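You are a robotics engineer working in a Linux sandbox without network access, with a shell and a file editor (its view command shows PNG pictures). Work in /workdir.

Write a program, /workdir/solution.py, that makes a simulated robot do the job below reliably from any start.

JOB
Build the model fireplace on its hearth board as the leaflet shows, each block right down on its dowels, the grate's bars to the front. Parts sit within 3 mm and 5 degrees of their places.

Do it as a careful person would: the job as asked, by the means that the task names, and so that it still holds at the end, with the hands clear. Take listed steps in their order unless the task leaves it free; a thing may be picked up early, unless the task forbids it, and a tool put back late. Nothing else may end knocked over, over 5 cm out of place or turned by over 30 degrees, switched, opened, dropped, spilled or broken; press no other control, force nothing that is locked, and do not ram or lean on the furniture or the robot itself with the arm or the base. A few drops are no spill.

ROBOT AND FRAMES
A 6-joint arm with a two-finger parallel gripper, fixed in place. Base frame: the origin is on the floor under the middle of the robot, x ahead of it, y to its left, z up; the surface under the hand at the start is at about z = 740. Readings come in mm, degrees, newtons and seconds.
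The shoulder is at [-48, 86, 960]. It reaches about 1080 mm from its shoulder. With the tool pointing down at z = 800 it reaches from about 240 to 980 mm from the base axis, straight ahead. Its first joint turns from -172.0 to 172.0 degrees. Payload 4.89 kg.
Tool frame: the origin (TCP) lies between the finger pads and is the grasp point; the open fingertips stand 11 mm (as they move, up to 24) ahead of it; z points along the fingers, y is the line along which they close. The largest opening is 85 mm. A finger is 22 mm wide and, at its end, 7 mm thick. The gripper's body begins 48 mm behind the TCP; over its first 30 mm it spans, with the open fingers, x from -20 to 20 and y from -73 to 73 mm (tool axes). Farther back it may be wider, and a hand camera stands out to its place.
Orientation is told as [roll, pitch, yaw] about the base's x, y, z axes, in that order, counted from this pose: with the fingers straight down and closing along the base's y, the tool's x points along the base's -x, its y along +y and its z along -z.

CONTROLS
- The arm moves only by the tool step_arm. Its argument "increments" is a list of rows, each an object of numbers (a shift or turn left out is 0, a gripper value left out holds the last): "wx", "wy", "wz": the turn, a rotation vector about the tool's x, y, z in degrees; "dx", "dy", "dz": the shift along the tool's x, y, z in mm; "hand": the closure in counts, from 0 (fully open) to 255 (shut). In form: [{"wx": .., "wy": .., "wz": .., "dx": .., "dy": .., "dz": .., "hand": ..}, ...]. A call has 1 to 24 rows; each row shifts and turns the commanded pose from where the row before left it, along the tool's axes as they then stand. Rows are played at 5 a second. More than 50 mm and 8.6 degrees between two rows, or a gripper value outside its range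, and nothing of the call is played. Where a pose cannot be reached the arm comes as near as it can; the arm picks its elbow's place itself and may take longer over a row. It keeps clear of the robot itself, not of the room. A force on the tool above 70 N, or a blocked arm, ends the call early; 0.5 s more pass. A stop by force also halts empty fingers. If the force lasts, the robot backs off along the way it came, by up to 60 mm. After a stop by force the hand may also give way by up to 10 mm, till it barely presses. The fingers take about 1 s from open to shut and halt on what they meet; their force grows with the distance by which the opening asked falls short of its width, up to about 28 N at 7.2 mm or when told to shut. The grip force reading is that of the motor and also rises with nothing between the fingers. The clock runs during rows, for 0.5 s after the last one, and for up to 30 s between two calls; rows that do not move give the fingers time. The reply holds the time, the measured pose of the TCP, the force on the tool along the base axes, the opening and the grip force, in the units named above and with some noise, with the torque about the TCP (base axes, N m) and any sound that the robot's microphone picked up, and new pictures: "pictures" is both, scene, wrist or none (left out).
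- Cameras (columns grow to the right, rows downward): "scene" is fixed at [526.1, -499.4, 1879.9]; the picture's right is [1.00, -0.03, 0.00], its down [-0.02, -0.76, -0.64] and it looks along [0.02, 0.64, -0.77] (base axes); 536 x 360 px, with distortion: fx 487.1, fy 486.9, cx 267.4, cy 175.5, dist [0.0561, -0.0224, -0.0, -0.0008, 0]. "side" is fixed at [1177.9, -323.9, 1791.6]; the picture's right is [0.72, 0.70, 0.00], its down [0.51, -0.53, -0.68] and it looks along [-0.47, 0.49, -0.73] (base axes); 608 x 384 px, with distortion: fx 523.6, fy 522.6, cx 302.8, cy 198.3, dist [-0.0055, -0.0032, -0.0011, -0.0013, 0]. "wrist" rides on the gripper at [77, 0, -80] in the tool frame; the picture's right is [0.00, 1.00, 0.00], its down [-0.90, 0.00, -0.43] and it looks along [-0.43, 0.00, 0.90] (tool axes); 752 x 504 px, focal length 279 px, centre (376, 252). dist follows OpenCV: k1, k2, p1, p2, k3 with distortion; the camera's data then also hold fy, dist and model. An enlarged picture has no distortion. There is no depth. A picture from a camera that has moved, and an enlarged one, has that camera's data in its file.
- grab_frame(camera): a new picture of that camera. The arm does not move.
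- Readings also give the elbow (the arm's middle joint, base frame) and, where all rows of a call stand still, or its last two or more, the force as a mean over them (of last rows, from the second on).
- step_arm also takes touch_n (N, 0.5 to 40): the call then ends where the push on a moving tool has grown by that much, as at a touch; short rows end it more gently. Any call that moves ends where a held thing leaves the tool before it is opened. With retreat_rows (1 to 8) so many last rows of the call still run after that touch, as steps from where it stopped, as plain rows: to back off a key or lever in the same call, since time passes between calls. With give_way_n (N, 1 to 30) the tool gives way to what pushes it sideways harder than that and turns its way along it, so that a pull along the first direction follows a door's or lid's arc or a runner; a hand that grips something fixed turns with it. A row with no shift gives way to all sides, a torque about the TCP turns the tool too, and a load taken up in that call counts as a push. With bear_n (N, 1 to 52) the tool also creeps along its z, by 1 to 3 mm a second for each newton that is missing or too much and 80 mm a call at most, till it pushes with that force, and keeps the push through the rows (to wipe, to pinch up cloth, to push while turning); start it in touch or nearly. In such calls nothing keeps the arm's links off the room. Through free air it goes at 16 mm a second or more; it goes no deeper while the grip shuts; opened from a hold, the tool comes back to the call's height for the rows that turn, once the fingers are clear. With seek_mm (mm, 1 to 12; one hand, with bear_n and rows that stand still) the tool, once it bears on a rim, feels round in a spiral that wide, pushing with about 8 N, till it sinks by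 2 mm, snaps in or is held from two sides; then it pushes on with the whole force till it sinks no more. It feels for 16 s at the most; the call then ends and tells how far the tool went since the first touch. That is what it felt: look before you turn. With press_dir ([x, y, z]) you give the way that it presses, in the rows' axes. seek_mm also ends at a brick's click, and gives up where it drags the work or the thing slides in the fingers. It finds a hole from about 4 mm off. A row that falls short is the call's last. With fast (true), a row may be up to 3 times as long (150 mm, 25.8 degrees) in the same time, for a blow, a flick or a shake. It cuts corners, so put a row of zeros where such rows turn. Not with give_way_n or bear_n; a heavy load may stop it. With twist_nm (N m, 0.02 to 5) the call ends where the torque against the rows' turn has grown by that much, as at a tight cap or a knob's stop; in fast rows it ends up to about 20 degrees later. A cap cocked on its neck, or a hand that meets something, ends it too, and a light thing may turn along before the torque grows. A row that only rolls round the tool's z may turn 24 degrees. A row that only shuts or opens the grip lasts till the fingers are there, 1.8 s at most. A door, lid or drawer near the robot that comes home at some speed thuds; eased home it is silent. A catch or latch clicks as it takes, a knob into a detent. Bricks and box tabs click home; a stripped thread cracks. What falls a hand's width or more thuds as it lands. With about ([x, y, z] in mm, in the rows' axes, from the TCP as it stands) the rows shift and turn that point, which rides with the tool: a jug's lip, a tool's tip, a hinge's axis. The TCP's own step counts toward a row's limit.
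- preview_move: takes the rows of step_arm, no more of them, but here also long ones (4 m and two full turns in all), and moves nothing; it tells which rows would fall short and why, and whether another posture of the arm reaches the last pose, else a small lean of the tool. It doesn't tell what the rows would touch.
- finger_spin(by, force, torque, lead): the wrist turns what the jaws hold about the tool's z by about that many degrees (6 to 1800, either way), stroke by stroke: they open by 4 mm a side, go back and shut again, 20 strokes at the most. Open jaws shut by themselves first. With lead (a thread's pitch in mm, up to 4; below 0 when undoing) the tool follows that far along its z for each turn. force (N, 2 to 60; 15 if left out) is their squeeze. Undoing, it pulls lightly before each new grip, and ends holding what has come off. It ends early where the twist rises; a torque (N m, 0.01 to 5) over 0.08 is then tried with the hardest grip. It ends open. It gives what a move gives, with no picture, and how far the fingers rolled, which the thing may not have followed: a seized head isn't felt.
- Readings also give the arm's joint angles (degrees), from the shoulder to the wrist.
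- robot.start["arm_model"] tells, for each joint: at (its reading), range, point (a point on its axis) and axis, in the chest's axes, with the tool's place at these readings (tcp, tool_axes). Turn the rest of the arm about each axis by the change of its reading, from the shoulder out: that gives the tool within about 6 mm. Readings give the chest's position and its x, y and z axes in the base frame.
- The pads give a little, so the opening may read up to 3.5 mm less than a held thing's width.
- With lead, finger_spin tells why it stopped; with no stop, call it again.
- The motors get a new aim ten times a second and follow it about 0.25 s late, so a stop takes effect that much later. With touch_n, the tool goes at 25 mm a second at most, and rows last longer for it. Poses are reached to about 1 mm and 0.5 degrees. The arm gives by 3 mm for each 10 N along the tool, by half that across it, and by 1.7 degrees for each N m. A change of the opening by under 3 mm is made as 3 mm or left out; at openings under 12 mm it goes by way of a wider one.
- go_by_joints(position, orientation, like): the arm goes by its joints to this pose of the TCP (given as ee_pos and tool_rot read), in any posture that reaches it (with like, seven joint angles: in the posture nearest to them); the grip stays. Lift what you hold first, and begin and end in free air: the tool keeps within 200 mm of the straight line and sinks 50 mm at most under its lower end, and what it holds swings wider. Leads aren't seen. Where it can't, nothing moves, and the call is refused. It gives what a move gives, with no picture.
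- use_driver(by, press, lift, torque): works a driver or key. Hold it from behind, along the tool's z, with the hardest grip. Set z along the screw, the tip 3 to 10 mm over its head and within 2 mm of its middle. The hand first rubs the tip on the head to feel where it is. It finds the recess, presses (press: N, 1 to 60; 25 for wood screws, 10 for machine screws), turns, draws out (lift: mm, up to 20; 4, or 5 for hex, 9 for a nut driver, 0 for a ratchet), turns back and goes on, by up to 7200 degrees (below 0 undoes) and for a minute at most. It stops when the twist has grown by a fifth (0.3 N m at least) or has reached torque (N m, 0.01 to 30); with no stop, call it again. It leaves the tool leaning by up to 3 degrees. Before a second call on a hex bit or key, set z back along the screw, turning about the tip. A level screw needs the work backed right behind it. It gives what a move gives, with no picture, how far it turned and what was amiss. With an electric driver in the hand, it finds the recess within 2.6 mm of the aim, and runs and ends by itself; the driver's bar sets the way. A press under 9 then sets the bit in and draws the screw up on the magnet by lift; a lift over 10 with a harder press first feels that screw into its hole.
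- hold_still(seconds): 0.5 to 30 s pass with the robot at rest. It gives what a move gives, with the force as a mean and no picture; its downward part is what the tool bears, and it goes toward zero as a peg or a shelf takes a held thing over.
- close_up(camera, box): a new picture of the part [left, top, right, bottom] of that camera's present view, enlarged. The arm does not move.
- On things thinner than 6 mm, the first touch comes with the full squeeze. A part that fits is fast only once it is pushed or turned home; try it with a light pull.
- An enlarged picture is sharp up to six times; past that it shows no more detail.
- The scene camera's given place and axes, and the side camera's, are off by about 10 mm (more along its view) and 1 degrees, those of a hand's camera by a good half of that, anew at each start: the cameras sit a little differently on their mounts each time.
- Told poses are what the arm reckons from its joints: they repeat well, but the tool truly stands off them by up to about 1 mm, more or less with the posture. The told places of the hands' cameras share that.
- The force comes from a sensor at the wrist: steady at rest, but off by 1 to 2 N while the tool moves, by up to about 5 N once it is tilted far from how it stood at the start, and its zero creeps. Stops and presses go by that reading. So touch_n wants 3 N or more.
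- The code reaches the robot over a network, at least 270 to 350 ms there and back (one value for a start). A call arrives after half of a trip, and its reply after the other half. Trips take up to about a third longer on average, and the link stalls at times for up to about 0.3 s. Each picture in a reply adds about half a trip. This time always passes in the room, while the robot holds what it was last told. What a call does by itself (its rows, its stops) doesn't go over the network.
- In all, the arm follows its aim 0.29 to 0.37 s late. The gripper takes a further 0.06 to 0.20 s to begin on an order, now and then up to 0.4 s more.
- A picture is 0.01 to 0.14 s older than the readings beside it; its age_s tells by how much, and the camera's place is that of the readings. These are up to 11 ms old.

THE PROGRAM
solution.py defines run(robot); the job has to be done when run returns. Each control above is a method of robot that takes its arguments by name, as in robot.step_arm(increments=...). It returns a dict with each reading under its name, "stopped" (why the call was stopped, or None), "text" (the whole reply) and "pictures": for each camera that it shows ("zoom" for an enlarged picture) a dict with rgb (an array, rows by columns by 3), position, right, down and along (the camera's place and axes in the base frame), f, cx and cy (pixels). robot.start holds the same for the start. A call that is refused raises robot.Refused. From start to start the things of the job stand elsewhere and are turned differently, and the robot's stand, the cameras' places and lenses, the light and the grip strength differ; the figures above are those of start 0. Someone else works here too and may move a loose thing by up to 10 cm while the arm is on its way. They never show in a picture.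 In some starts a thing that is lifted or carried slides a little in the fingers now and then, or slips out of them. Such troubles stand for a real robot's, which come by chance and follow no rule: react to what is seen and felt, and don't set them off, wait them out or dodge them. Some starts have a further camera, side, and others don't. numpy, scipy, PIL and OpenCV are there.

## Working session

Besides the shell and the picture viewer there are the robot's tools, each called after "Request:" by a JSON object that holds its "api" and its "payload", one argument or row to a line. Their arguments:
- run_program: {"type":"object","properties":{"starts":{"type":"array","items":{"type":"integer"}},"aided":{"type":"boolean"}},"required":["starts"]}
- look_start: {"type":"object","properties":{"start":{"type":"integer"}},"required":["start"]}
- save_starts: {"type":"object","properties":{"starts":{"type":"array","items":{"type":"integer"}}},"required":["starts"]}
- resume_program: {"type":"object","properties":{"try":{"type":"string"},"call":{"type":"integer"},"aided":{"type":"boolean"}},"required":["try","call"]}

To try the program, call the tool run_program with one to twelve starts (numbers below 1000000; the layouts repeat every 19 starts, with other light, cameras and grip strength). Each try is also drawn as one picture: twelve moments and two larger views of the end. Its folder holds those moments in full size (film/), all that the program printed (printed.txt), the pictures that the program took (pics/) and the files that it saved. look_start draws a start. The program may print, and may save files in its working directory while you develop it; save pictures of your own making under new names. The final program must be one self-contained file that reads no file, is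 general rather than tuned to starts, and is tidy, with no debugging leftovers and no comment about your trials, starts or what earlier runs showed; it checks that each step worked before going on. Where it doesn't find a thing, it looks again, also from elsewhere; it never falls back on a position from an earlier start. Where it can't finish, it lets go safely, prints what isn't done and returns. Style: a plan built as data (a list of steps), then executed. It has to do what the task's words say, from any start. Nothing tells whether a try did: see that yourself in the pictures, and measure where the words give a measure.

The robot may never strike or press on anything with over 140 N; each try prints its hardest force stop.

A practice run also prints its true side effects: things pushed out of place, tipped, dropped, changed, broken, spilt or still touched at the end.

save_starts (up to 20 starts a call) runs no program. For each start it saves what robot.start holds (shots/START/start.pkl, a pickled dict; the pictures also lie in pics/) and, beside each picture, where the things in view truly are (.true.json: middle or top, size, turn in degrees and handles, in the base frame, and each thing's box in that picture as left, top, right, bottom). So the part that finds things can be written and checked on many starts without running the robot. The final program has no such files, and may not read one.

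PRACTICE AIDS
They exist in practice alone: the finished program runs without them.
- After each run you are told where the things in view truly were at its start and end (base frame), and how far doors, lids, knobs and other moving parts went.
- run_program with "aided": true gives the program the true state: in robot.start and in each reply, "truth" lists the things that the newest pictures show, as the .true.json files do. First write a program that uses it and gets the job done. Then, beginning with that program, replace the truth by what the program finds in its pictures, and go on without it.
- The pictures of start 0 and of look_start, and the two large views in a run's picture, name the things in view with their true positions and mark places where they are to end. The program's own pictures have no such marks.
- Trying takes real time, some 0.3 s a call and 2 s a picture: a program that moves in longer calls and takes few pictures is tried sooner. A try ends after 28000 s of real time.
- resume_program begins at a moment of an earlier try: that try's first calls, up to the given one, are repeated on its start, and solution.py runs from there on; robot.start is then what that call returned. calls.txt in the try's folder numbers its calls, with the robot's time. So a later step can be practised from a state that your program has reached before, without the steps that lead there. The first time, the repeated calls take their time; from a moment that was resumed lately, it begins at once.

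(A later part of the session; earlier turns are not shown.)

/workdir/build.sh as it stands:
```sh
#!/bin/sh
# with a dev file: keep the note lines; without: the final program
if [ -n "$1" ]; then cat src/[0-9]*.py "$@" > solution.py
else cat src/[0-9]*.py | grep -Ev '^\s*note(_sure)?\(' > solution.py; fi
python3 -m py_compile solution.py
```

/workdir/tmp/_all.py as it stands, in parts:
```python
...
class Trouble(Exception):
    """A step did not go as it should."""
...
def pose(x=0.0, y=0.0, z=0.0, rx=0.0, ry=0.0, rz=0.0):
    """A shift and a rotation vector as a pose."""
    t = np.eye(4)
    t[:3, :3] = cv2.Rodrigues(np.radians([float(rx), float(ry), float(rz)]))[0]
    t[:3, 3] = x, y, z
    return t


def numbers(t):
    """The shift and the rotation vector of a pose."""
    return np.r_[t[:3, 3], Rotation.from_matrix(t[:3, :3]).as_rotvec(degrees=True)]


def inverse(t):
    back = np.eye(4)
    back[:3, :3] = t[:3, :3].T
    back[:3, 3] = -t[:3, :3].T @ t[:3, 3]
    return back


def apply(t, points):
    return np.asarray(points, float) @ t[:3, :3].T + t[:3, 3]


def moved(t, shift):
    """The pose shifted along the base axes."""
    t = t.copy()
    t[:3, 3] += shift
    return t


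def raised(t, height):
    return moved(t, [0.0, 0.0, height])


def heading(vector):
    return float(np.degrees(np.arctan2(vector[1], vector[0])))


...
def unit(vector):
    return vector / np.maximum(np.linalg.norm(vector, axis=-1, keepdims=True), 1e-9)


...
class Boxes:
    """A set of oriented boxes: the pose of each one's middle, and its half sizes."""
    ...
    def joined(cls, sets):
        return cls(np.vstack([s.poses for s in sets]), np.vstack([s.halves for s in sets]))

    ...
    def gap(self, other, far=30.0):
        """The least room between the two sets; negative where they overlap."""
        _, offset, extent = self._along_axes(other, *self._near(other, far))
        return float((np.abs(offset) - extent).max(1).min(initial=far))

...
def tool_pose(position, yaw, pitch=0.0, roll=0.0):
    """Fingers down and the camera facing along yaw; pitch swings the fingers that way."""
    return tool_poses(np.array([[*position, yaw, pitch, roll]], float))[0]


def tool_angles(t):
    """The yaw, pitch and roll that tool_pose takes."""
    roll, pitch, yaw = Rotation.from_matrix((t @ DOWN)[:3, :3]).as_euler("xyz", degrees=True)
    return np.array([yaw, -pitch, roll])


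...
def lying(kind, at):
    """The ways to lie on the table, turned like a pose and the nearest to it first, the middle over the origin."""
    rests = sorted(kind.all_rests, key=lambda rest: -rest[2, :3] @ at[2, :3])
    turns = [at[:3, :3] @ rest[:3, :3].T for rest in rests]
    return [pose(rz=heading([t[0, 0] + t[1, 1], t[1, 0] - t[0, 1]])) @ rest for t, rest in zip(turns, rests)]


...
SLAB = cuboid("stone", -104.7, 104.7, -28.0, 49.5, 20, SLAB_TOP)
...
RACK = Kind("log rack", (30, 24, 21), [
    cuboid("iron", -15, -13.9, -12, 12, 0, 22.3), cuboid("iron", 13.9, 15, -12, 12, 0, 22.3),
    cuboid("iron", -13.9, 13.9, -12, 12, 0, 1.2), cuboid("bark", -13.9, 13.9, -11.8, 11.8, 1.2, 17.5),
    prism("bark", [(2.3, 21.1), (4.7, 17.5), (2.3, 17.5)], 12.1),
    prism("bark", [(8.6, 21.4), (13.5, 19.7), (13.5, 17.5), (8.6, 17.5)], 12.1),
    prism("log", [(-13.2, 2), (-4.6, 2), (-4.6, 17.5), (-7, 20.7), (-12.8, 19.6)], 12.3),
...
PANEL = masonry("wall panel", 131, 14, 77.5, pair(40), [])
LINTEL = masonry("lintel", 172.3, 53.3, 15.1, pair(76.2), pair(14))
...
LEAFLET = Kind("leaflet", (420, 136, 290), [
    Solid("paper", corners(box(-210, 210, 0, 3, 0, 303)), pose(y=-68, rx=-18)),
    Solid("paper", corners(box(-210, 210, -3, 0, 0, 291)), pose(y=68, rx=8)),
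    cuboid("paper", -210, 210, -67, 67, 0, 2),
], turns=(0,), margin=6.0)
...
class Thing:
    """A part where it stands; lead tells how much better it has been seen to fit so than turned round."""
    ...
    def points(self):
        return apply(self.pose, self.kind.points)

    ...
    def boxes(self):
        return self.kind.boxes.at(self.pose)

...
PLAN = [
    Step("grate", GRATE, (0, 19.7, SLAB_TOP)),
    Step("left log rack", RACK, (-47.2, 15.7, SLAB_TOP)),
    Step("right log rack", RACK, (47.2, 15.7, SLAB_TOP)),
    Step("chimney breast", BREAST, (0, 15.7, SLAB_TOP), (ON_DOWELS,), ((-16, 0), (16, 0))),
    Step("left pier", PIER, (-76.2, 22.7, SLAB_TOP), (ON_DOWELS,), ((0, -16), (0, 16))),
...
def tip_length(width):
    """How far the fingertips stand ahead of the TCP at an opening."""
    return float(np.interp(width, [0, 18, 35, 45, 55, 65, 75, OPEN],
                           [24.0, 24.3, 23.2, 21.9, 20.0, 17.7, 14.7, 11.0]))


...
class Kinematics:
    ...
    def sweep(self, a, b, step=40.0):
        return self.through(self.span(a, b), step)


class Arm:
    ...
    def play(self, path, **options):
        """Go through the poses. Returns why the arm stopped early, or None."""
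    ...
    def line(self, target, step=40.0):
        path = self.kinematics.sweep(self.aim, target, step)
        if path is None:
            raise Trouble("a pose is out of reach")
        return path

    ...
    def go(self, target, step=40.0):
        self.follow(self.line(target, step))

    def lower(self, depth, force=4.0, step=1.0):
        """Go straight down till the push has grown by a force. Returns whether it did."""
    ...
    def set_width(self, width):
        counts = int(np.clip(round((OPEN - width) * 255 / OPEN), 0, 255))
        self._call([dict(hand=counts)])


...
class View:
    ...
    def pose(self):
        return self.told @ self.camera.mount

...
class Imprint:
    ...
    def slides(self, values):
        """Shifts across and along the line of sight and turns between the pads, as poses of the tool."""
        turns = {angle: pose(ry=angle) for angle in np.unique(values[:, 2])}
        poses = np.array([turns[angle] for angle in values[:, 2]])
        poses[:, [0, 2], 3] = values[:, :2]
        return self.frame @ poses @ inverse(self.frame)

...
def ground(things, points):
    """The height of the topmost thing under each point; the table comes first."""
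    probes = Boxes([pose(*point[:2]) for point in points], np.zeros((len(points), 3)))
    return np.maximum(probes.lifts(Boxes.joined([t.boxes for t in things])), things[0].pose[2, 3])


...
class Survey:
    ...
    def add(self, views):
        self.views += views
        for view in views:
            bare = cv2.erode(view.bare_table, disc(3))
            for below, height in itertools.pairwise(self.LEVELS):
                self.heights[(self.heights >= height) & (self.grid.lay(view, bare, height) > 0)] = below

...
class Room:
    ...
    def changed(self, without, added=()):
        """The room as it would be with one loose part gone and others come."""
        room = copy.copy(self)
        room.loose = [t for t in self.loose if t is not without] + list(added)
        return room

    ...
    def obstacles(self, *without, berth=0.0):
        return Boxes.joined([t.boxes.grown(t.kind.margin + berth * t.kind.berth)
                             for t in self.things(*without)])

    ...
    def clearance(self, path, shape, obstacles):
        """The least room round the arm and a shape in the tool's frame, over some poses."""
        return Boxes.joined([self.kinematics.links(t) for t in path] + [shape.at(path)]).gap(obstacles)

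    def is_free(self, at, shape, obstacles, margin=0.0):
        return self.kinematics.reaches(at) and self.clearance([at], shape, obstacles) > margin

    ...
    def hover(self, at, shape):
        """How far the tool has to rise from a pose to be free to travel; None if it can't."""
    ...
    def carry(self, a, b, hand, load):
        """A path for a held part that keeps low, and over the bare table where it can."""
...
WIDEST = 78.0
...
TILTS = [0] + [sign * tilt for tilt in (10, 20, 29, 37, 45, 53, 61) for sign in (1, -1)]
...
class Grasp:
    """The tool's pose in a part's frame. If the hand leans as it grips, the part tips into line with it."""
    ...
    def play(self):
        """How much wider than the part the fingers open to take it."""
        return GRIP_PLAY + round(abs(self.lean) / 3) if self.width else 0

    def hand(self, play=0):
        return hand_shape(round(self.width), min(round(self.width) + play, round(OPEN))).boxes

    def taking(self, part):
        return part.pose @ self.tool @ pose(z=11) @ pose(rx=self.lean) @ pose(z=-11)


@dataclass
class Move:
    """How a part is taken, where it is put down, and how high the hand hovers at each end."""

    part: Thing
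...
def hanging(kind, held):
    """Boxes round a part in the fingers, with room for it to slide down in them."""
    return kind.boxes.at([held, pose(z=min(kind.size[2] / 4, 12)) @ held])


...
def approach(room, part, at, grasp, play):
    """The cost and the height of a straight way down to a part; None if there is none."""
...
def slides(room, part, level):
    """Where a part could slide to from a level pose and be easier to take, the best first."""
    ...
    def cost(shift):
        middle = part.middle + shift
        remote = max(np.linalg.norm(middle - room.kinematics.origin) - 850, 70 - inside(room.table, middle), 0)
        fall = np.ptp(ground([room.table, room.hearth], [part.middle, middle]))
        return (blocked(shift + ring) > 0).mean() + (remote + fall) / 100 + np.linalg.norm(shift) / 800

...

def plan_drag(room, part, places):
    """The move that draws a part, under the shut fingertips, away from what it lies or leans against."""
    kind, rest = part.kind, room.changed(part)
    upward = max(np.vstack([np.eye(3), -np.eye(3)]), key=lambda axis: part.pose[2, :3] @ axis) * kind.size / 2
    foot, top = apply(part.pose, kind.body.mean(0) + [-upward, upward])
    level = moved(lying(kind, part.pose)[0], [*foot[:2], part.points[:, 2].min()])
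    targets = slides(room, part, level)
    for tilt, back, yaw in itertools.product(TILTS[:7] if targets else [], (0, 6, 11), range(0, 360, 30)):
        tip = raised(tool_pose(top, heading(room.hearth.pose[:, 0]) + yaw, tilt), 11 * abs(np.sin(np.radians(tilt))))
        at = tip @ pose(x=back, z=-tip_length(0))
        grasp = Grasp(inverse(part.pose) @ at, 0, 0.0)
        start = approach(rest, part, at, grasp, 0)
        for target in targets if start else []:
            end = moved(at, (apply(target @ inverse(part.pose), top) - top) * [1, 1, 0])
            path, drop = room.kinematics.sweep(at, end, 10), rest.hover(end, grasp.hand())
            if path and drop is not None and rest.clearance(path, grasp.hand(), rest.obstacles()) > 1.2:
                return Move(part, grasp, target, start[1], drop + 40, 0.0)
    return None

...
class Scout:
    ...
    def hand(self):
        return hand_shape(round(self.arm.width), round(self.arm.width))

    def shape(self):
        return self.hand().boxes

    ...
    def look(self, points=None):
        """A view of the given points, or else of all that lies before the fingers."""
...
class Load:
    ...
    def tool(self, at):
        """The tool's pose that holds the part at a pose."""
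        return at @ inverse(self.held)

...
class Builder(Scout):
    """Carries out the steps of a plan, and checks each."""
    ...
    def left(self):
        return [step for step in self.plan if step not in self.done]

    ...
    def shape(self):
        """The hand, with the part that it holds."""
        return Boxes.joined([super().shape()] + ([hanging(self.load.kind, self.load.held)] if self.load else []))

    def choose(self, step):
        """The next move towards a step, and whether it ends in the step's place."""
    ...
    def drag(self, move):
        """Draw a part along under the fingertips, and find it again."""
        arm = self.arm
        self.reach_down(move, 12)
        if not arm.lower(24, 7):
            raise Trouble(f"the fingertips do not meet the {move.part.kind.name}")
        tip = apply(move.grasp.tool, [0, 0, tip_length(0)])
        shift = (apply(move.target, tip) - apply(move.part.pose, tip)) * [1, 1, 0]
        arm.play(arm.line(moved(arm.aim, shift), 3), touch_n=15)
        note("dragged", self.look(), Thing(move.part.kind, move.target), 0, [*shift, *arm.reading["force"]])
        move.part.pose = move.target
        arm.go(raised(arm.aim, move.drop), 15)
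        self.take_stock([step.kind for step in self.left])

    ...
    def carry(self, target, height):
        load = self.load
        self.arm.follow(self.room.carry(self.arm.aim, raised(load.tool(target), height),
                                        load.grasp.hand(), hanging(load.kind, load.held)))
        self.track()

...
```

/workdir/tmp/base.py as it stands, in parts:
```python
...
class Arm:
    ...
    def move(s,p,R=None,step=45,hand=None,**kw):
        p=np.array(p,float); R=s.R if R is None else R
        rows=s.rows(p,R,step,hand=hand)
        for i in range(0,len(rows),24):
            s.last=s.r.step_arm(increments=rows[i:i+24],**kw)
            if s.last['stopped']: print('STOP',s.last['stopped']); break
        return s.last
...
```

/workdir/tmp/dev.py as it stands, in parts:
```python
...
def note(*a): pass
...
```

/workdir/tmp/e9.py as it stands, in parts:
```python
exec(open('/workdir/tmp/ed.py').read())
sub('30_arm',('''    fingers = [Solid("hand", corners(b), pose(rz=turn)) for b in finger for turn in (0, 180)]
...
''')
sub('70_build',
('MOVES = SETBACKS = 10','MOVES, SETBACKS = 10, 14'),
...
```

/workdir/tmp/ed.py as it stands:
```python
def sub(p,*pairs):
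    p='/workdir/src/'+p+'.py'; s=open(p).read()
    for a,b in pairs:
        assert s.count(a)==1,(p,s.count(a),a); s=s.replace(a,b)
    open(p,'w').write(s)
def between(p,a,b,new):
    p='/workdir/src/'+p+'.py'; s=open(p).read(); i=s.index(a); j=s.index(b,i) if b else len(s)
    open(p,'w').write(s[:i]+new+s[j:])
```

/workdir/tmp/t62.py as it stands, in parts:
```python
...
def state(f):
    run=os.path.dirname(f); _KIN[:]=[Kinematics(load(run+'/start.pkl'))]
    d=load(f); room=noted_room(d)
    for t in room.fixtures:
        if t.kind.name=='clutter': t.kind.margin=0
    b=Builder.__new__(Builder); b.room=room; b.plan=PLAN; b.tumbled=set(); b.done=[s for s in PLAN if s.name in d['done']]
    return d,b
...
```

View /workdir/tmp/o.png

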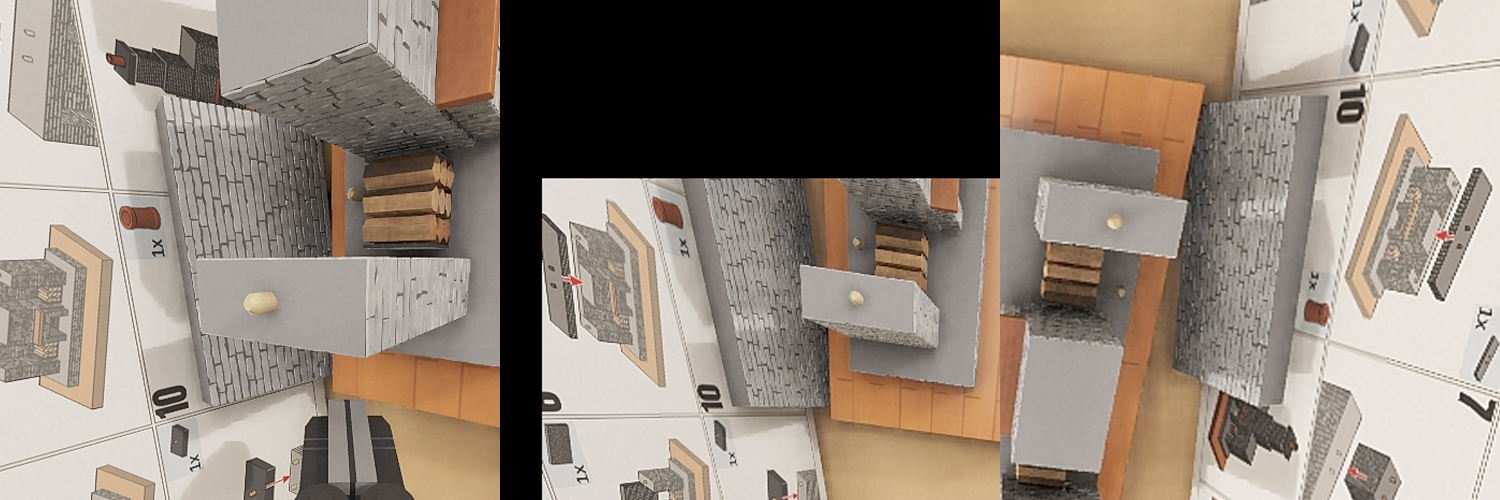

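```bash
cd /workdir && cat > tmp/e10.py <<'E'
exec(open('/workdir/tmp/ed.py').read())
between('50_room','def plan_drag',None,'''def touches(part, top):
    """The ways to set the shut fingertips on a point of a part's top, or on an end of a long one."""
    ends = [0] + [side * (part.kind.size[0] / 2 - 12) for side in (1, -1) if part.kind.size[0] > WIDEST]
    for tilt, end, back, yaw in itertools.product(TILTS[:7], ends, (0, 6, 11), range(0, 360, 30)):
        tip = tool_pose(top + end * part.pose[:3, 0], heading(part.pose[:, 0]) + yaw, tilt)
        at = raised(tip, 11 * abs(np.sin(np.radians(tilt)))) @ pose(x=back, z=-tip_length(0))
        if abs(end * part.pose[2, 0]) < 30:
            yield Grasp(inverse(part.pose) @ at, 0, 0.0)


def plan_drag(room, part, places):
    """The move that draws a part, under the fingertips, away from what it lies or leans against."""
    kind, rest = part.kind, room.changed(part)
    upward = max(np.vstack([np.eye(3), -np.eye(3)]), key=lambda axis: part.pose[2, :3] @ axis) * kind.size / 2
    foot, top = apply(part.pose, kind.body.mean(0) + [-upward, upward])
    targets = slides(room, part, moved(lying(kind, part.pose)[0], [*foot[:2], part.points[:, 2].min()]))
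    for grasp in touches(part, top) if targets else []:
        at = grasp.taking(part)
        start = approach(rest, part, at, grasp, 0)
        for target in targets if start else []:
            end = moved(at, grasp.stroke(part, target))
            path, drop = room.kinematics.sweep(at, end, 10), rest.hover(end, grasp.hand())
            if path and drop is not None and rest.clearance(path, grasp.hand(), rest.obstacles()) > 1.2:
                return Move(part, grasp, target, start[1], max(drop, 30), 0.0)
    return None

''')
sub('50_room',('''        return part.pose @ self.tool @ pose(z=11) @ pose(rx=self.lean) @ pose(z=-11)
''','''        return part.pose @ self.tool @ pose(z=11) @ pose(rx=self.lean) @ pose(z=-11)

    def stroke(self, part, target):
        """The level shift of the fingertips that takes a part to a pose."""
        tip = apply(self.tool, [0, 0, tip_length(self.width)])
        return (apply(target, tip) - apply(part.pose, tip)) * [1, 1, 0]
'''),
('''[part.middle, middle]))''','''[part.middle, middle + 6 * unit(shift)]))'''))
sub('70_build',('''        tip = apply(move.grasp.tool, [0, 0, tip_length(0)])
        shift = (apply(move.target, tip) - apply(move.part.pose, tip)) * [1, 1, 0]
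        arm.play(arm.line(moved(arm.aim, shift), 3), touch_n=15)
        note("dragged", self.look(), Thing(move.part.kind, move.target), 0, [*shift, *arm.reading["force"]])
''','''        arm.play(arm.line(moved(arm.aim, move.grasp.stroke(move.part, move.target)), 3), touch_n=15)
        note("dragged", self.look(), Thing(move.part.kind, move.target), 0, [*move.grasp.stroke(move.part, move.target), *arm.reading["force"]])
'''))
E
python3 tmp/e10.py && cat > tmp/t64.py <<'E'
__name__='x'
exec(open('/workdir/tmp/t62.py').read())
def chain2(b,verbose=True):
    step=b.left[0]; back=inverse(b.room.hearth.pose); log=[]
    for k in range(8):
        t0=time.time()
        try: m,final=b.choose(step)
        except Trouble as e: return 'UNREACH',log
        log.append('%s%s'%('D' if not m.grasp.width else 'F' if final else 'm','' if m.part.kind is step.kind else '*'))
        if verbose: print('  ->',m.part.kind.name,final,m.grasp.width,m.grasp.lean,apply(back,Thing(m.part.kind,m.target).middle),m.target[2,:3],round(m.cost,1),tool_angles(m.grasp.taking(m.part)),'%.0fs'%(time.time()-t0))
        b.room.loose.remove(m.part); a=raised(m.grasp.taking(m.part),m.lift); e=raised(m.target@m.grasp.tool,m.drop)
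        if m.grasp.width and b.room.carry(a,e,m.grasp.hand(),hanging(m.part.kind,inverse(m.grasp.tool))) is None: return 'NOCARRY',log
        if final: return 'ok',log
        b.room.loose.append(Thing(m.part.kind,m.target))
    return 'LOOP',log
if len(sys.argv)>1 and sys.argv[1].endswith('pkl'):
  for f in sys.argv[1:]:
    d,b=state(f); print(f); print(chain2(b))
E
python3 tmp/t64.py runs/029_start204/n159_survey.pkl runs/029_start202/n024_survey.pkl runs/029_start207/n151_survey.pkl
```

```text
runs/029_start204/n159_survey.pkl
  -> fire grate False 0 0.0 [-123.53  -63.85   26.5 ] [0. 0. 1.] 0.0 [-37.03  -0.     0.  ] 1s
  -> fire grate True 20 0 [ 0.  19.7 43.5] [0. 0. 1.] 2.6 [-37.03  -0.     0.  ] 0s
('ok', ['D', 'F'])
runs/029_start202/n024_survey.pkl
  -> fire grate False 0 0.0 [  9.29 117.93  10.  ] [0. 1. 0.] 0.0 [69.35 -0.    0.  ] 2s
  -> fire grate False 26 0 [-81.52 161.63   6.5 ] [0. 0. 1.] 6.5 [159.35  29.     0.  ] 0s
  -> fire grate True 20 0 [-0.  19.7 43.5] [0. 0. 1.] 2.7 [45. -0.  0.] 0s
('ok', ['D', 'm', 'F'])
runs/029_start207/n151_survey.pkl
  -> wall panel False 0 0.0 [-62.91  83.24  39.08] [0. 0. 1.] 0.0 [44.91 10.    0.  ] 13s
  -> wall panel True 14 -16 [ 0.   42.2  75.75] [0. 0. 1.] 9.8 [-45.08  20.    16.  ] 12s
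('ok', ['D', 'F'])
```

```bash
cd /workdir && cat > tmp/h_awk.py <<'E'
_awk=set(); _carry=Builder.carry; _rng=np.random.default_rng()
def _carry2(self,target,height):
    n=len(self.done); load=self.load; room=self.room; H=room.hearth.pose; kind=load.kind
    if n in _awk or n not in (0,1,6,7,10) or kind is not PLAN[n].kind: return _carry(self,target,height)
    _awk.add(n); push=None
    for _ in range(400):
        if kind is PANEL:
            lf=[t for t in room.fixtures if t.kind is LEAFLET][0]
            at=lf.pose@pose(_rng.uniform(-150,150),-68-_rng.uniform(14,30),0,rz=180*_rng.integers(2)); up=2; push=lf.pose[:3,1]
            if kind.boxes.at(at).gap(room.obstacles(room.table))<0: continue
        else:
            on=kind is RACK
            at=H@pose(_rng.uniform(-170,170),_rng.uniform(-110,110),20*on,rz=_rng.uniform(25,65)+90*_rng.integers(4) if kind is not LINTEL else 180*_rng.integers(2)); up=22
            g=kind.boxes.at(at).gap(SLAB.boxes.at(H) if on else room.hearth.boxes)
            if not 0.5<g<4 or on and ground([room.table,room.hearth],[at[:3,3]+d for d in([6,6,0],[-6,-6,0],[6,-6,0],[-6,6,0])]).min()<H[2,3]+19: continue
        sh=Boxes.joined([load.grasp.hand(8),kind.boxes.at(load.held)])
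        if not room.is_free(raised(load.tool(at),up),sh,room.obstacles(room.table),-3 if push is not None else 0): continue
        h=room.hover(load.tool(at),self.shape())
        if h is None: continue
        _carry(self,at,max(h,up)); self.arm.lower(max(h,up)-up+0.5,step=5); self.arm.set_width(load.grasp.width+8)
        if push is not None:
            self.arm.go(raised(self.arm.aim,14)); self.arm.go(moved(self.arm.aim,push*24+[0,0,12]),4)
        self.arm.go(raised(self.arm.aim,40)); self.arm.set_width(0)
        note('AWKWARD '+kind.name,None,None,0,numbers(inverse(H)@at)); raise Trouble('fall')
    return _carry(self,target,height)
Builder.carry=_carry2
E
sed -i 's/for _ in range(400):/for _ in range(3000):/' tmp/h_awk.py; ./build.sh tmp/hooks.py tmp/h_awk.py
```

```text
(no output)
```

Request:
{"api": "run_program", "payload": {
  "starts": [312,313,316,317,321],
  "aided": true
}}

```text
start 312: the program ran to its end; ended at 16942 s after 5268 calls; force stops 0; side effects: none; picture: runs/031_start312/film.png
truly, at the start (base frame, mm): hearth board middle [648.0, 234.0, 762.0], turned -63.0 degrees; log rack middle [300.0, 530.0, 751.0], turned 123.0 degrees; brick pier middle [482.0, 187.0, 782.0], turned 59.0 degrees; log rack middle [964.0, -79.0, 751.0], turned 102.0 degrees; brick pier middle [758.0, -82.0, 782.0], turned -24.0 degrees; fire grate middle [375.0, 464.0, 750.0], turned -94.0 degrees; chimney breast middle [819.0, 85.0, 779.0], turned 47.0 degrees; brick wall panel middle [510.0, 540.0, 779.0], turned -63.0 degrees; brick lintel middle [953.0, 110.0, 751.0], turned -29.0 degrees; wide chimney block middle [491.0, 402.0, 771.0], turned -133.0 degrees; slim chimney block middle [846.0, 0.0, 772.0], turned 37.0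 degrees; chimney coping middle [286.0, 417.0, 749.0], turned -88.0 degrees; chimney pot middle [889.0, -57.0, 751.0], turned -94.0 degrees
truly, at the end (base frame, mm): hearth board middle [648.0, 234.0, 762.0], turned -63.0 degrees; log rack middle [300.0, 530.0, 751.0], turned 123.0 degrees; brick pier middle [482.0, 187.0, 782.0], turned 59.0 degrees; log rack middle [964.0, -79.0, 751.0], turned 102.0 degrees; brick pier middle [758.0, -82.0, 782.0], turned -24.0 degrees; fire grate middle [764.0, 201.0, 750.0], turned 86.0 degrees; chimney breast middle [819.0, 85.0, 779.0], turned 47.0 degrees; brick wall panel middle [510.0, 540.0, 779.0], turned -63.0 degrees; brick lintel middle [953.0, 110.0, 751.0], turned -29.0 degrees; wide chimney block middle [491.0, 402.0, 771.0], turned -133.0 degrees; slim chimney block middle [846.0, 0.0, 772.0], turned 37.0 degrees; chimney coping middle [286.0, 417.0, 749.0], turned -88.0 degrees; chimney pot middle [889.0, -57.0, 751.0], turned -94.0 degrees; leaflet middle [770.0, 388.0, 885.0], turned -45.0 degrees
truly, parts that move: door lever turns from 0 (shut) to 40 (open) degrees: -0 at the start, -0 to -0 on the way, -0 at the end
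c472 the grate does not get to its place
c862 the grate does not get to its place
c1274 the grate does not get to its place
c1664 the grate does not get to its place
c2054 the grate does not get to its place
c2460 the grate does not get to its place
c2850 the grate does not get to its place
c3262 the grate does not get to its place
c3652 the grate does not get to its place
c4042 the grate does not get to its place
c4480 the grate does not get to its place
c4878 the grate does not get to its place
c5265 the grate does not get to its place
Not done: grate, left log rack, right log rack, chimney breast, left pier, right pier, wall panel, lintel, wide chimney block, slim chimney block, coping, chimney pot. Last setback: the grate does not get to its place.
calls 5268 t 16940.9 real 17016

start 313: the program ran to its end; ended at 6336 s after 2586 calls; force stops 0; side effects: none; picture: runs/031_start313/film.png
truly, at the start (base frame, mm): hearth board middle [547.0, 394.0, 762.0], turned -46.0 degrees; log rack middle [375.0, 522.0, 751.0], turned -45.0 degrees; brick pier middle [480.0, 682.0, 782.0], turned -116.0 degrees; log rack middle [712.0, 150.0, 751.0], turned -164.0 degrees; brick pier middle [858.0, 268.0, 782.0], turned -158.0 degrees; fire grate middle [289.0, 425.0, 750.0], turned 60.0 degrees; chimney breast middle [524.0, 229.0, 779.0], turned -144.0 degrees; brick wall panel middle [510.0, 744.0, 779.0], turned -48.0 degrees; brick lintel middle [810.0, 191.0, 751.0], turned -32.0 degrees; wide chimney block middle [357.0, 598.0, 771.0], turned -26.0 degrees; slim chimney block middle [649.0, 220.0, 772.0], turned -163.0 degrees; chimney coping middle [351.0, 389.0, 749.0], turned -96.0 degrees; chimney pot middle [794.0, 47.0,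 751.0], turned -21.0 degrees; leaflet middle [687.0, 503.0, 885.0], turned -43.0 degrees
truly, at the end (base frame, mm): hearth board middle [547.0, 394.0, 762.0], turned -46.0 degrees; log rack middle [375.0, 522.0, 751.0], turned -45.0 degrees; brick pier middle [480.0, 682.0, 782.0], turned -116.0 degrees; log rack middle [712.0, 150.0, 751.0], turned -164.0 degrees; brick pier middle [858.0, 268.0, 782.0], turned -158.0 degrees; fire grate middle [515.0, 301.0, 750.0], turned -2.0 degrees; chimney breast middle [535.0, 227.0, 779.0], turned -64.0 degrees; brick wall panel middle [510.0, 744.0, 779.0], turned -48.0 degrees; brick lintel middle [810.0, 191.0, 751.0], turned -32.0 degrees; wide chimney block middle [357.0, 598.0, 771.0], turned -26.0 degrees; slim chimney block middle [649.0, 220.0, 772.0], turned -163.0 degrees; chimney coping middle [351.0, 389.0, 749.0], turned -96.0 degrees; chimney pot middle [794.0, 47.0, 751.0], turned -21.0 degrees; leaflet middle [687.0, 503.0, 885.0], turned -43.0 degrees
truly, parts that move: door lever turns from 0 (shut) to 40 (open) degrees: -0 at the start, -0 to -0 on the way, -0 at the end
c283 the grate does not get to its place
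c483 the grate does not get to its place
c584 stopped in row 3: the held thing left the tool; the commanded 
c822 the grate does not get to its place
c1025 the grate does not get to its place
c1220 the grate does not get to its place
c1421 the grate does not get to its place
c1631 the grate does not get to its place
c1828 the grate does not get to its place
c2031 the grate does not get to its place
c2166 stopped in row 3: the held thing left the tool; the commanded 
c2379 the grate does not get to its place
c2583 the grate does not get to its place
Not done: grate, left log rack, right log rack, chimney breast, left pier, right pier, wall panel, lintel, wide chimney block, slim chimney block, coping, chimney pot. Last setback: the grate does not get to its place.
calls 2586 t 6335.7 real 5884

start 316: the program ran to its end; ended at 4220 s after 1373 calls; force stops 0; side effects: none; picture: runs/031_start316/film.png
truly, at the start (base frame, mm): hearth board middle [593.0, 303.0, 762.0], turned 148.0 degrees; log rack middle [275.0, 597.0, 751.0], turned 110.0 degrees; brick pier middle [381.0, 383.0, 782.0], turned -142.0 degrees; log rack middle [750.0, 190.0, 751.0], turned -133.0 degrees; brick pier middle [778.0, 124.0, 782.0], turned -142.0 degrees; fire grate middle [380.0, 305.0, 750.0], turned -137.0 degrees; chimney breast middle [857.0, 160.0, 779.0], turned 22.0 degrees; brick wall panel middle [442.0, 570.0, 779.0], turned -39.0 degrees; brick lintel middle [949.0, 99.0, 751.0], turned -126.0 degrees; wide chimney block middle [363.0, 493.0, 771.0], turned -10.0 degrees; slim chimney block middle [715.0, 102.0, 772.0], turned -68.0 degrees; chimney coping middle [272.0, 467.0, 749.0], turned -63.0 degrees; chimney pot middle [486.0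, 156.0, 751.0], turned -144.0 degrees; door lever middle [-94.0, 502.0, 1021.0], turned to -0.0 degrees (shut 0.0, open 40.0); glue bottle middle [360.0, 785.0, 827.0], turned -35.0 degrees
truly, at the end (base frame, mm): hearth board middle [591.0, 301.0, 762.0], turned 148.0 degrees; log rack middle [543.0, 312.0, 788.0], turned 148.0 degrees; brick pier middle [515.0, 322.0, 819.0], turned 148.0 degrees; log rack middle [622.0, 263.0, 788.0], turned 148.0 degrees; brick pier middle [643.0, 242.0, 819.0], turned 148.0 degrees; fire grate middle [581.0, 284.0, 787.0], turned 148.0 degrees; chimney breast middle [586.0, 293.0, 816.0], turned 148.0 degrees; brick wall panel middle [152.0, 550.0, 779.0], turned 46.0 degrees; brick lintel middle [949.0, 99.0, 751.0], turned -126.0 degrees; wide chimney block middle [363.0, 493.0, 771.0], turned -10.0 degrees; slim chimney block middle [715.0, 102.0, 772.0], turned -68.0 degrees; chimney coping middle [272.0, 467.0, 749.0], turned -63.0 degrees; chimney pot middle [486.0, 156.0, 751.0], turned -144.0 degrees; door lever middle [-94.0, 502.0, 1021.0], turned to -0.0 degrees (shut 0.0, open 40.0); door middle [-298.0, 298.0, 999.0], turned to 0.0 degrees (shut 0.0, open 100.0)
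truly, parts that move: door lever turns from 0 (shut) to 40 (open) degrees: -0 at the start, -0 to -0 on the way, -0 at the end; door turns from 0 (shut) to 100 (open) degrees: 0 at the start, 0 to 0 on the way, 0 at the end
c151 a log rack is not in sight
c179 a log rack is not in sight
solution.py:2227: UserWarning: Gimbal lock detected. Setting third angle to zero since it is not possible to uniquely determine all angles.
  self.advance(step)
c452 the right log rack does not get to its place
c916 the wall panel does not get to its place
c1279 the wall panel does not get to its place
c1362 there is no free way for the hand
c1363 the arm fell short
c1364 the arm fell short
c1365 the arm fell short
c1366 the arm fell short
c1367 the arm fell short
c1368 the arm fell short
c1369 the arm fell short
c1370 the arm fell short
c1371 the arm fell short
c1372 the arm fell short
Not done: wall panel, lintel, wide chimney block, slim chimney block, coping, chimney pot. Last setback: the arm fell short.
calls 1373 t 4220.3 real 4234

start 317: the program ran to its end; ended at 2654 s after 1075 calls; force stops 0; side effects: none; picture: runs/031_start317/film.png
truly, at the start (base frame, mm): hearth board middle [619.0, 415.0, 762.0], turned -55.0 degrees; log rack middle [235.0, 557.0, 751.0], turned -74.0 degrees; brick pier middle [463.0, 321.0, 782.0], turned -25.0 degrees; log rack middle [600.0, 221.0, 751.0], turned -169.0 degrees; brick pier middle [757.0, 63.0, 782.0], turned 159.0 degrees; fire grate middle [419.0, 517.0, 750.0], turned -58.0 degrees; chimney breast middle [810.0, 300.0, 779.0], turned -140.0 degrees; brick wall panel middle [487.0, 656.0, 779.0], turned -42.0 degrees; brick lintel middle [977.0, 250.0, 751.0], turned -148.0 degrees;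 wide chimney block middle [429.0, 585.0, 771.0], turned 134.0 degrees; slim chimney block middle [921.0, 118.0, 772.0], turned -102.0 degrees; chimney coping middle [314.0, 671.0, 749.0], turned 43.0 degrees; chimney pot middle [739.0, 170.0, 751.0], turned 95.0 degrees
truly, at the end (base frame, mm): hearth board middle [619.0, 415.0, 762.0], turned -55.0 degrees; log rack middle [659.0, 386.0, 788.0], turned -55.0 degrees; brick pier middle [595.0, 491.0, 819.0], turned -55.0 degrees; log rack middle [606.0, 462.0, 788.0], turned -55.0 degrees; brick pier middle [682.0, 366.0, 819.0], turned 125.0 degrees; chimney breast middle [627.0, 420.0, 816.0], turned -55.0 degrees; brick wall panel middle [654.0, 440.0, 816.0], turned -55.0 degrees; brick lintel middle [638.0, 428.0, 866.0], turned 125.0 degrees; wide chimney block middle [638.0, 428.0, 901.0], turned 125.0 degrees; slim chimney block middle [638.0, 428.0, 957.0], turned -55.0 degrees; chimney coping middle [638.0, 429.0, 991.0], turned -55.0 degrees; chimney pot middle [638.0, 429.0, 1005.0], turned 85.0 degrees; leaflet middle [702.0, 603.0, 885.0], turned -48.0 degrees
truly, parts that move: door lever turns from 0 (shut) to 40 (open) degrees: -0 at the start, -0 to -0 on the way, -0 at the end
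solution.py:2227: UserWarning: Gimbal lock detected. Setting third angle to zero since it is not possible to uniquely determine all angles.
  self.advance(step)
c351 stopped in row 7: the held thing left the tool; the commanded 
c746 the wall panel does not get to its place
The fireplace is built.
calls 1075 t 2653.2 real 2787

start 321: the program ran to its end; ended at 2755 s after 850 calls; force stops 0; side effects: none; picture: runs/031_start321/film.png
truly, at the start (base frame, mm): hearth board middle [629.0, 431.0, 762.0], turned -53.0 degrees; log rack middle [393.0, 371.0, 751.0], turned 138.0 degrees; brick pier middle [478.0, 618.0, 782.0], turned 64.0 degrees; log rack middle [785.0, 17.0, 751.0], turned 154.0 degrees; brick pier middle [777.0, 113.0, 782.0], turned -4.0 degrees; fire grate middle [294.0, 622.0, 750.0], turned -133.0 degrees; chimney breast middle [531.0, 312.0, 779.0], turned -12.0 degrees; brick wall panel middle [399.0, 722.0, 779.0], turned -48.0 degrees; brick lintel middle [870.0, 238.0, 751.0], turned 129.0 degrees; wide chimney block middle [382.0, 640.0, 771.0], turned 79.0 degrees; slim chimney block middle [854.0, 91.0, 772.0], turned 121.0 degrees; chimney coping middle [311.0, 725.0, 749.0], turned 100.0 degrees; chimney pot middle [566.0, 239.0, 751.0], turned -156.0 degrees
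truly, at the end (base frame, mm): hearth board middle [629.0, 431.0, 762.0], turned -53.0 degrees; log rack middle [543.0, 522.0, 771.0], turned 89.0 degrees; brick pier middle [478.0, 618.0, 782.0], turned 64.0 degrees; log rack middle [614.0, 478.0, 788.0], turned -53.0 degrees; brick pier middle [777.0, 113.0, 782.0], turned -4.0 degrees; fire grate middle [644.0, 444.0, 787.0], turned -53.0 degrees; chimney breast middle [660.0, 173.0, 779.0], turned -12.0 degrees; brick wall panel middle [399.0, 722.0, 779.0], turned -48.0 degrees; brick lintel middle [870.0, 238.0, 751.0], turned 129.0 degrees; wide chimney block middle [382.0, 640.0, 771.0], turned 79.0 degrees; slim chimney block middle [854.0, 91.0, 772.0], turned 121.0 degrees; chimney coping middle [311.0, 725.0, 749.0], turned 100.0 degrees; chimney pot middle [566.0, 239.0, 751.0], turned -156.0 degrees; leaflet middle [734.0, 565.0, 885.0], turned -45.0 degrees
truly, parts that move: door lever turns from 0 (shut) to 40 (open) degrees: -0 at the start, -0 to -0 on the way, -0 at the end
c213 a log rack is not in sight
c239 a log rack is not in sight
c260 a log rack is not in sight
c286 a log rack is not in sight
c356 a log rack is not in sight
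c381 a log rack is not in sight
c404 a log rack is not in sight
c454 the right log rack can't be reached
c485 a log rack is not in sight
c511 a log rack is not in sight
c544 a log rack is not in sight
c575 a log rack is not in sight
c603 a log rack is not in sight
c672 a log rack is not in sight
c698 a log rack is not in sight
c723 a log rack is not in sight
c748 a log rack is not in sight
c774 a log rack is not in sight
c799 a log rack is not in sight
c824 a log rack is not in sight
c847 a log rack is not in sight
Not done: right log rack, chimney breast, left pier, right pier, wall panel, lintel, wide chimney block, slim chimney block, coping, chimney pot. Last setback: a log rack is not in sight.
calls 850 t 2753.9 real 3011
```

```bash
cd /workdir && for d in runs/031_*; do echo $d; grep -E "AWK|dragged|TROUBLE|stop |Error" $d/log.txt | grep -v "TROUBLE fall\|has been moved" | cut -c1-170 | head -24; done
```

```text
runs/031_start312
 10 c53 AWKWARD fire grate 0.00 [77.8, 84.8, 0.0, 0.0, 0.0, 119.7] 
 18 c91 dragged    0.00 [50.1, -32.8, 0.0, -0.2, 1.2, 1.4] true-est(tool) [-28.8, 52.3, 0.9] yaw -0 tilt 0
 25 c129 dragged    0.00 [50.1, -32.7, 0.0, 0.1, 0.8, 1.2] true-est(tool) [-28.7, 52.4, 0.7] yaw 0 tilt 0
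 32 c165 dragged    0.00 [50.2, -32.5, 0.0, -0.4, 1.6, 0.7] true-est(tool) [-28.9, 51.7, 0.6] yaw -0 tilt 0
 39 c203 dragged    0.00 [50.1, -32.8, 0.0, -0.3, 1.3, 0.6] true-est(tool) [-29.0, 51.7, 0.9] yaw 0 tilt 0
 46 c241 dragged    0.00 [50.1, -32.9, 0.0, -0.4, 1.2, 0.6] true-est(tool) [-29.2, 51.5, 0.5] yaw -1 tilt 0
 53 c277 dragged    0.00 [50.1, -32.7, 0.0, -0.3, 2.0, 0.7] true-est(tool) [-28.9, 51.6, 0.4] yaw -0 tilt 0
 60 c315 dragged    0.00 [50.2, -32.8, 0.0, -1.5, 0.3, 1.3] true-est(tool) [-28.7, 52.0, 0.6] yaw -0 tilt 0
 67 c353 dragged    0.00 [50.0, -32.7, 0.0, -0.7, 1.3, 1.1] true-est(tool) [-28.7, 51.9, 0.7] yaw -0 tilt 0
 79 c407 dragged    0.00 [50.4, -32.9, 0.0, -0.6, 0.7, 2.0] true-est(tool) [-28.7, 52.2, 0.6] yaw 0 tilt 0
 86 c445 dragged    0.00 [36.8, -15.8, 0.0, -0.6, 0.5, 1.3] true-est(tool) [-12.5, 37.8, 0.6] yaw 0 tilt 0
 90 c472 TROUBLE the grate does not get to its place 0.00 [] 
 95 c499 dragged    0.00 [49.8, -32.7, 0.0, -0.9, 0.6, 1.2] true-est(tool) [-28.8, 51.9, 0.5] yaw -0 tilt 0
102 c537 dragged    0.00 [36.8, -16.0, 0.0, -0.9, 0.7, 1.8] true-est(tool) [-12.7, 37.8, 0.6] yaw 0 tilt 0
109 c575 dragged    0.00 [36.4, -15.9, 0.0, -0.8, 0.8, 1.2] true-est(tool) [-12.5, 37.7, 0.4] yaw -0 tilt 0
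116 c611 dragged    0.00 [50.3, -32.8, 0.0, -0.6, 0.9, 1.6] true-est(tool) [-29.0, 52.2, 0.8] yaw -0 tilt 0
123 c649 dragged    0.00 [36.7, -15.9, 0.0, -0.8, 0.7, 0.8] true-est(tool) [-12.9, 37.7, 0.4] yaw 0 tilt 0
130 c687 dragged    0.00 [36.6, -15.7, 0.0, -1.0, 0.3, 1.6] true-est(tool) [-12.7, 37.8, 0.4] yaw -0 tilt 0
138 c723 dragged    0.00 [36.8, -15.5, 0.0, -0.7, 0.4, 2.3] true-est(tool) [-12.6, 37.9, 0.8] yaw 0 tilt 0
145 c761 dragged    0.00 [36.8, -15.9, 0.0, -0.5, 0.4, 1.5] true-est(tool) [-12.5, 37.9, 0.5] yaw -0 tilt 0
152 c799 dragged    0.00 [36.9, -16.0, 0.0, -0.8, 0.4, 1.9] true-est(tool) [-12.8, 37.9, 0.8] yaw -0 tilt 0
159 c835 dragged    0.00 [36.5, -15.8, 0.0, -0.5, 0.0, 2.4] true-est(tool) [-12.5, 37.8, 0.5] yaw -0 tilt 0
163 c862 TROUBLE the grate does not get to its place 0.00 [] 
170 c898 dragged    0.00 [36.6, -16.0, 0.0, -0.7, 0.5, 1.4] true-est(tool) [-12.8, 37.7, 0.6] yaw -0 tilt 0
runs/031_start313
 14 c69 AWKWARD fire grate 0.00 [32.2, -85.7, 0.0, 0.0, 0.0, 46.5] 
115 c283 TROUBLE the grate does not get to its place 0.00 [] 
209 c483 TROUBLE the grate does not get to its place 0.00 [] 
    stop c584: stopped in row 3: the held thing left the tool; the commanded pose is now the measured one [ 113. -118.    0.]
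253 c584 TROUBLE stopped in row 3: the held thing left the tool; the commanded pose is now the measured one 0.00 [] 
372 c822 TROUBLE the grate does not get to its place 0.00 [] 
469 c1025 TROUBLE the grate does not get to its place 0.00 [] 
558 c1220 TROUBLE the grate does not get to its place 0.00 [] 
653 c1421 TROUBLE the grate does not get to its place 0.00 [] 
757 c1631 TROUBLE the grate does not get to its place 0.00 [] 
848 c1828 TROUBLE the grate does not get to its place 0.00 [] 
945 c2031 TROUBLE the grate does not get to its place 0.00 [] 
    stop c2166: stopped in row 3: the held thing left the tool; the commanded pose is now the measured one [ 113. -118.    0.]
1005 c2166 TROUBLE stopped in row 3: the held thing left the tool; the commanded pose is now the measured one 0.00 [] 
1102 c2379 TROUBLE the grate does not get to its place 0.00 [] 
1200 c2583 TROUBLE the grate does not get to its place 0.00 [] 
runs/031_start316
 10 c52 AWKWARD fire grate 0.00 [3.9, 86.1, 0.0, -0.0, -0.0, -149.6] 
 31 c116 AWKWARD log rack 0.00 [-18.6, -47.7, 20.0, -0.0, -0.0, -128.9] 
 38 c151 TROUBLE a log rack is not in sight 0.00 [] 
 43 c179 TROUBLE a log rack is not in sight 0.00 [] 
 61 c236 dragged    0.00 [-10.1, 17.8, 0.0, 0.7, -1.2, 0.7] true-est(tool) [-6.1, -19.1, -0.2] yaw 0 tilt 0
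 68 c273 dragged    0.00 [-9.7, 17.9, 0.0, -0.3, -1.1, 0.5] true-est(tool) [-6.1, -19.1, -0.2] yaw 0 tilt 0
155 c452 TROUBLE the right log rack does not get to its place 0.00 [] 
209 c590 AWKWARD wall panel 0.00 [1.8, -91.7, 0.3, 0.0, 0.0, 167.0] 
217 c618 dragged    0.00 [-33.3, -32.8, 0.0, -0.7, -0.9, 0.9] true-est(tool) [-24.9, 1.1, 12.5] yaw 1 tilt 49
224 c648 dragged    0.00 [-195.3, 135.4, -0.0, -0.1, -1.2, 0.7] true-est(tool) [-48.7, -233.2, -23.7] yaw -0 tilt 49
231 c678 dragged    0.00 [-195.6, 135.1, -0.0, -0.8, -0.9, 1.1] true-est(tool) [-47.8, -233.1, -23.0] yaw -0 tilt 49
238 c708 dragged    0.00 [-195.6, 134.9, -0.0, -0.1, -1.1, 1.1] true-est(tool) [-48.8, -233.1, -25.0] yaw -0 tilt 49
245 c738 dragged    0.00 [-177.7, 175.4, -0.0, -0.3, -0.7, 1.3] true-est(tool) [-7.8, -246.7, -22.8] yaw -0 tilt 50
252 c768 dragged    0.00 [-177.7, 175.3, -0.0, 0.0, -0.5, 0.9] true-est(tool) [-8.3, -244.6, -22.3] yaw -0 tilt 51
259 c798 dragged    0.00 [-177.8, 175.1, -0.0, -0.1, -0.5, 1.0] true-est(tool) [-7.9, -246.8, -23.6] yaw -0 tilt 52
266 c832 dragged    0.00 [-179.4, 173.7, -0.0, 0.0, -0.5, 1.2] true-est(tool) [-4.9, -246.1, -22.0] yaw -0 tilt 53
274 c866 dragged    0.00 [-178.2, 174.8, -0.0, 0.4, -0.8, 1.4] true-est(tool) [-6.6, -243.6, -20.9] yaw -0 tilt 54
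281 c896 dragged    0.00 [-178.2, 174.8, -0.0, -0.2, -0.6, 0.6] true-est(tool) [-5.2, -245.0, -21.6] yaw -0 tilt 55
286 c916 TROUBLE the wall panel does not get to its place 0.00 [] 
291 c946 dragged    0.00 [-178.5, 174.1, -0.0, -0.3, -0.2, 1.7] true-est(tool) [-6.4, -248.6, -19.9] yaw -0 tilt 56
299 c976 dragged    0.00 [-178.7, 174.2, -0.0, -0.4, -0.3, 1.2] true-est(tool) [-6.1, -248.4, -19.8] yaw -0 tilt 56
308 c1010 dragged    0.00 [-178.9, 173.7, -0.0, 0.2, -0.3, 1.3] true-est(tool) [-4.7, -246.0, -20.6] yaw 1 tilt 57
316 c1044 dragged    0.00 [-179.7, 173.9, -0.0, -0.1, -0.1, 1.0] true-est(tool) [-2.2, -242.9, -19.3] yaw 0 tilt 59
325 c1078 dragged    0.00 [-172.2, 167.8, -0.0, -0.1, -1.1, 1.2] true-est(tool) [-0.7, -233.5, -18.8] yaw 1 tilt 61
runs/031_start317
 10 c52 AWKWARD fire grate 0.00 [-154.8, 23.6, 0.0, 0.0, 0.0, 45.1] 
 36 c122 dragged    0.00 [-17.5, 25.0, 0.0, 0.4, -0.6, 0.4] true-est(tool) [-20.0, -3.1, 0.0] yaw -4 tilt 0
 56 c186 AWKWARD log rack 0.00 [-61.9, -50.5, 20.0, 0.0, 0.0, -59.9] 
    stop c351: stopped in row 7: the held thing left the tool; the commanded pose is now the measured one [ -13. -183.   50.]
125 c351 TROUBLE stopped in row 7: the held thing left the tool; the commanded pose is now the measured one 0.00 [] 
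164 c473 AWKWARD wall panel 0.00 [-206.0, 63.9, 0.0, -0.0, -0.0, -172.3] 
181 c519 dragged    0.00 [-67.0, 17.9, 0.0, -0.6, 0.6, 0.4] true-est(tool) [41.3, -25.0, -0.2] yaw -1 tilt 90
190 c558 dragged    0.00 [-38.7, 10.8, 0.0, -0.8, 0.8, 0.0] true-est(tool) [-26.4, 15.6, -0.1] yaw -0 tilt 90
199 c603 dragged    0.00 [-28.9, 8.7, 0.0, -0.1, 1.2, 0.0] true-est(tool) [-19.9, 11.8, -0.1] yaw -0 tilt 90
206 c638 dragged    0.00 [-20.3, 2.7, 0.0, -0.4, 1.1, 0.6] true-est(tool) [-11.2, 9.7, -0.1] yaw -0 tilt 90
252 c746 TROUBLE the wall panel does not get to its place 0.00 [] 
280 c820 AWKWARD lintel 0.00 [56.9, -95.4, 0.0, 0.0, 0.0, 0.0] 
347 c980 AWKWARD chimney coping 0.00 [167.3, 52.2, 0.0, 0.0, 0.0, 116.9] 
runs/031_start321
 10 c52 AWKWARD fire grate 0.00 [8.4, -85.0, 0.0, 0.0, 0.0, -56.9] 
 40 c135 AWKWARD log rack 0.00 [-126.5, 28.6, 20.0, 0.0, 0.0, 137.1] 
 53 c188 dragged    0.00 [-71.4, -55.7, 0.0, -0.1, 0.2, -0.4] true-est(tool) [-51.1, -64.0, -0.2] yaw 1 tilt 0
 58 c213 TROUBLE a log rack is not in sight 0.00 [] 
 63 c239 TROUBLE a log rack is not in sight 0.00 [] 
 68 c260 TROUBLE a log rack is not in sight 0.00 [] 
 73 c286 TROUBLE a log rack is not in sight 0.00 [] 
 84 c330 dragged    0.00 [-63.3, -49.3, 0.0, -0.8, 0.3, -0.9] true-est(tool) [-34.5, -47.0, -0.5] yaw -1 tilt 0
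 89 c356 TROUBLE a log rack is not in sight 0.00 [] 
 94 c381 TROUBLE a log rack is not in sight 0.00 [] 
 99 c404 TROUBLE a log rack is not in sight 0.00 [] 
118 c454 TROUBLE the right log rack can't be reached 0.00 [] 
124 c485 TROUBLE a log rack is not in sight 0.00 [] 
130 c511 TROUBLE a log rack is not in sight 0.00 [] 
136 c544 TROUBLE a log rack is not in sight 0.00 [] 
142 c575 TROUBLE a log rack is not in sight 0.00 [] 
147 c603 TROUBLE a log rack is not in sight 0.00 [] 
156 c647 dragged    0.00 [-47.9, -36.7, 0.0, -0.9, 0.4, -0.5] true-est(tool) [-26.9, -36.4, -0.2] yaw -1 tilt 0
161 c672 TROUBLE a log rack is not in sight 0.00 [] 
166 c698 TROUBLE a log rack is not in sight 0.00 [] 
171 c723 TROUBLE a log rack is not in sight 0.00 [] 
176 c748 TROUBLE a log rack is not in sight 0.00 [] 
181 c774 TROUBLE a log rack is not in sight 0.00 [] 
186 c799 TROUBLE a log rack is not in sight 0.00 [] 
```

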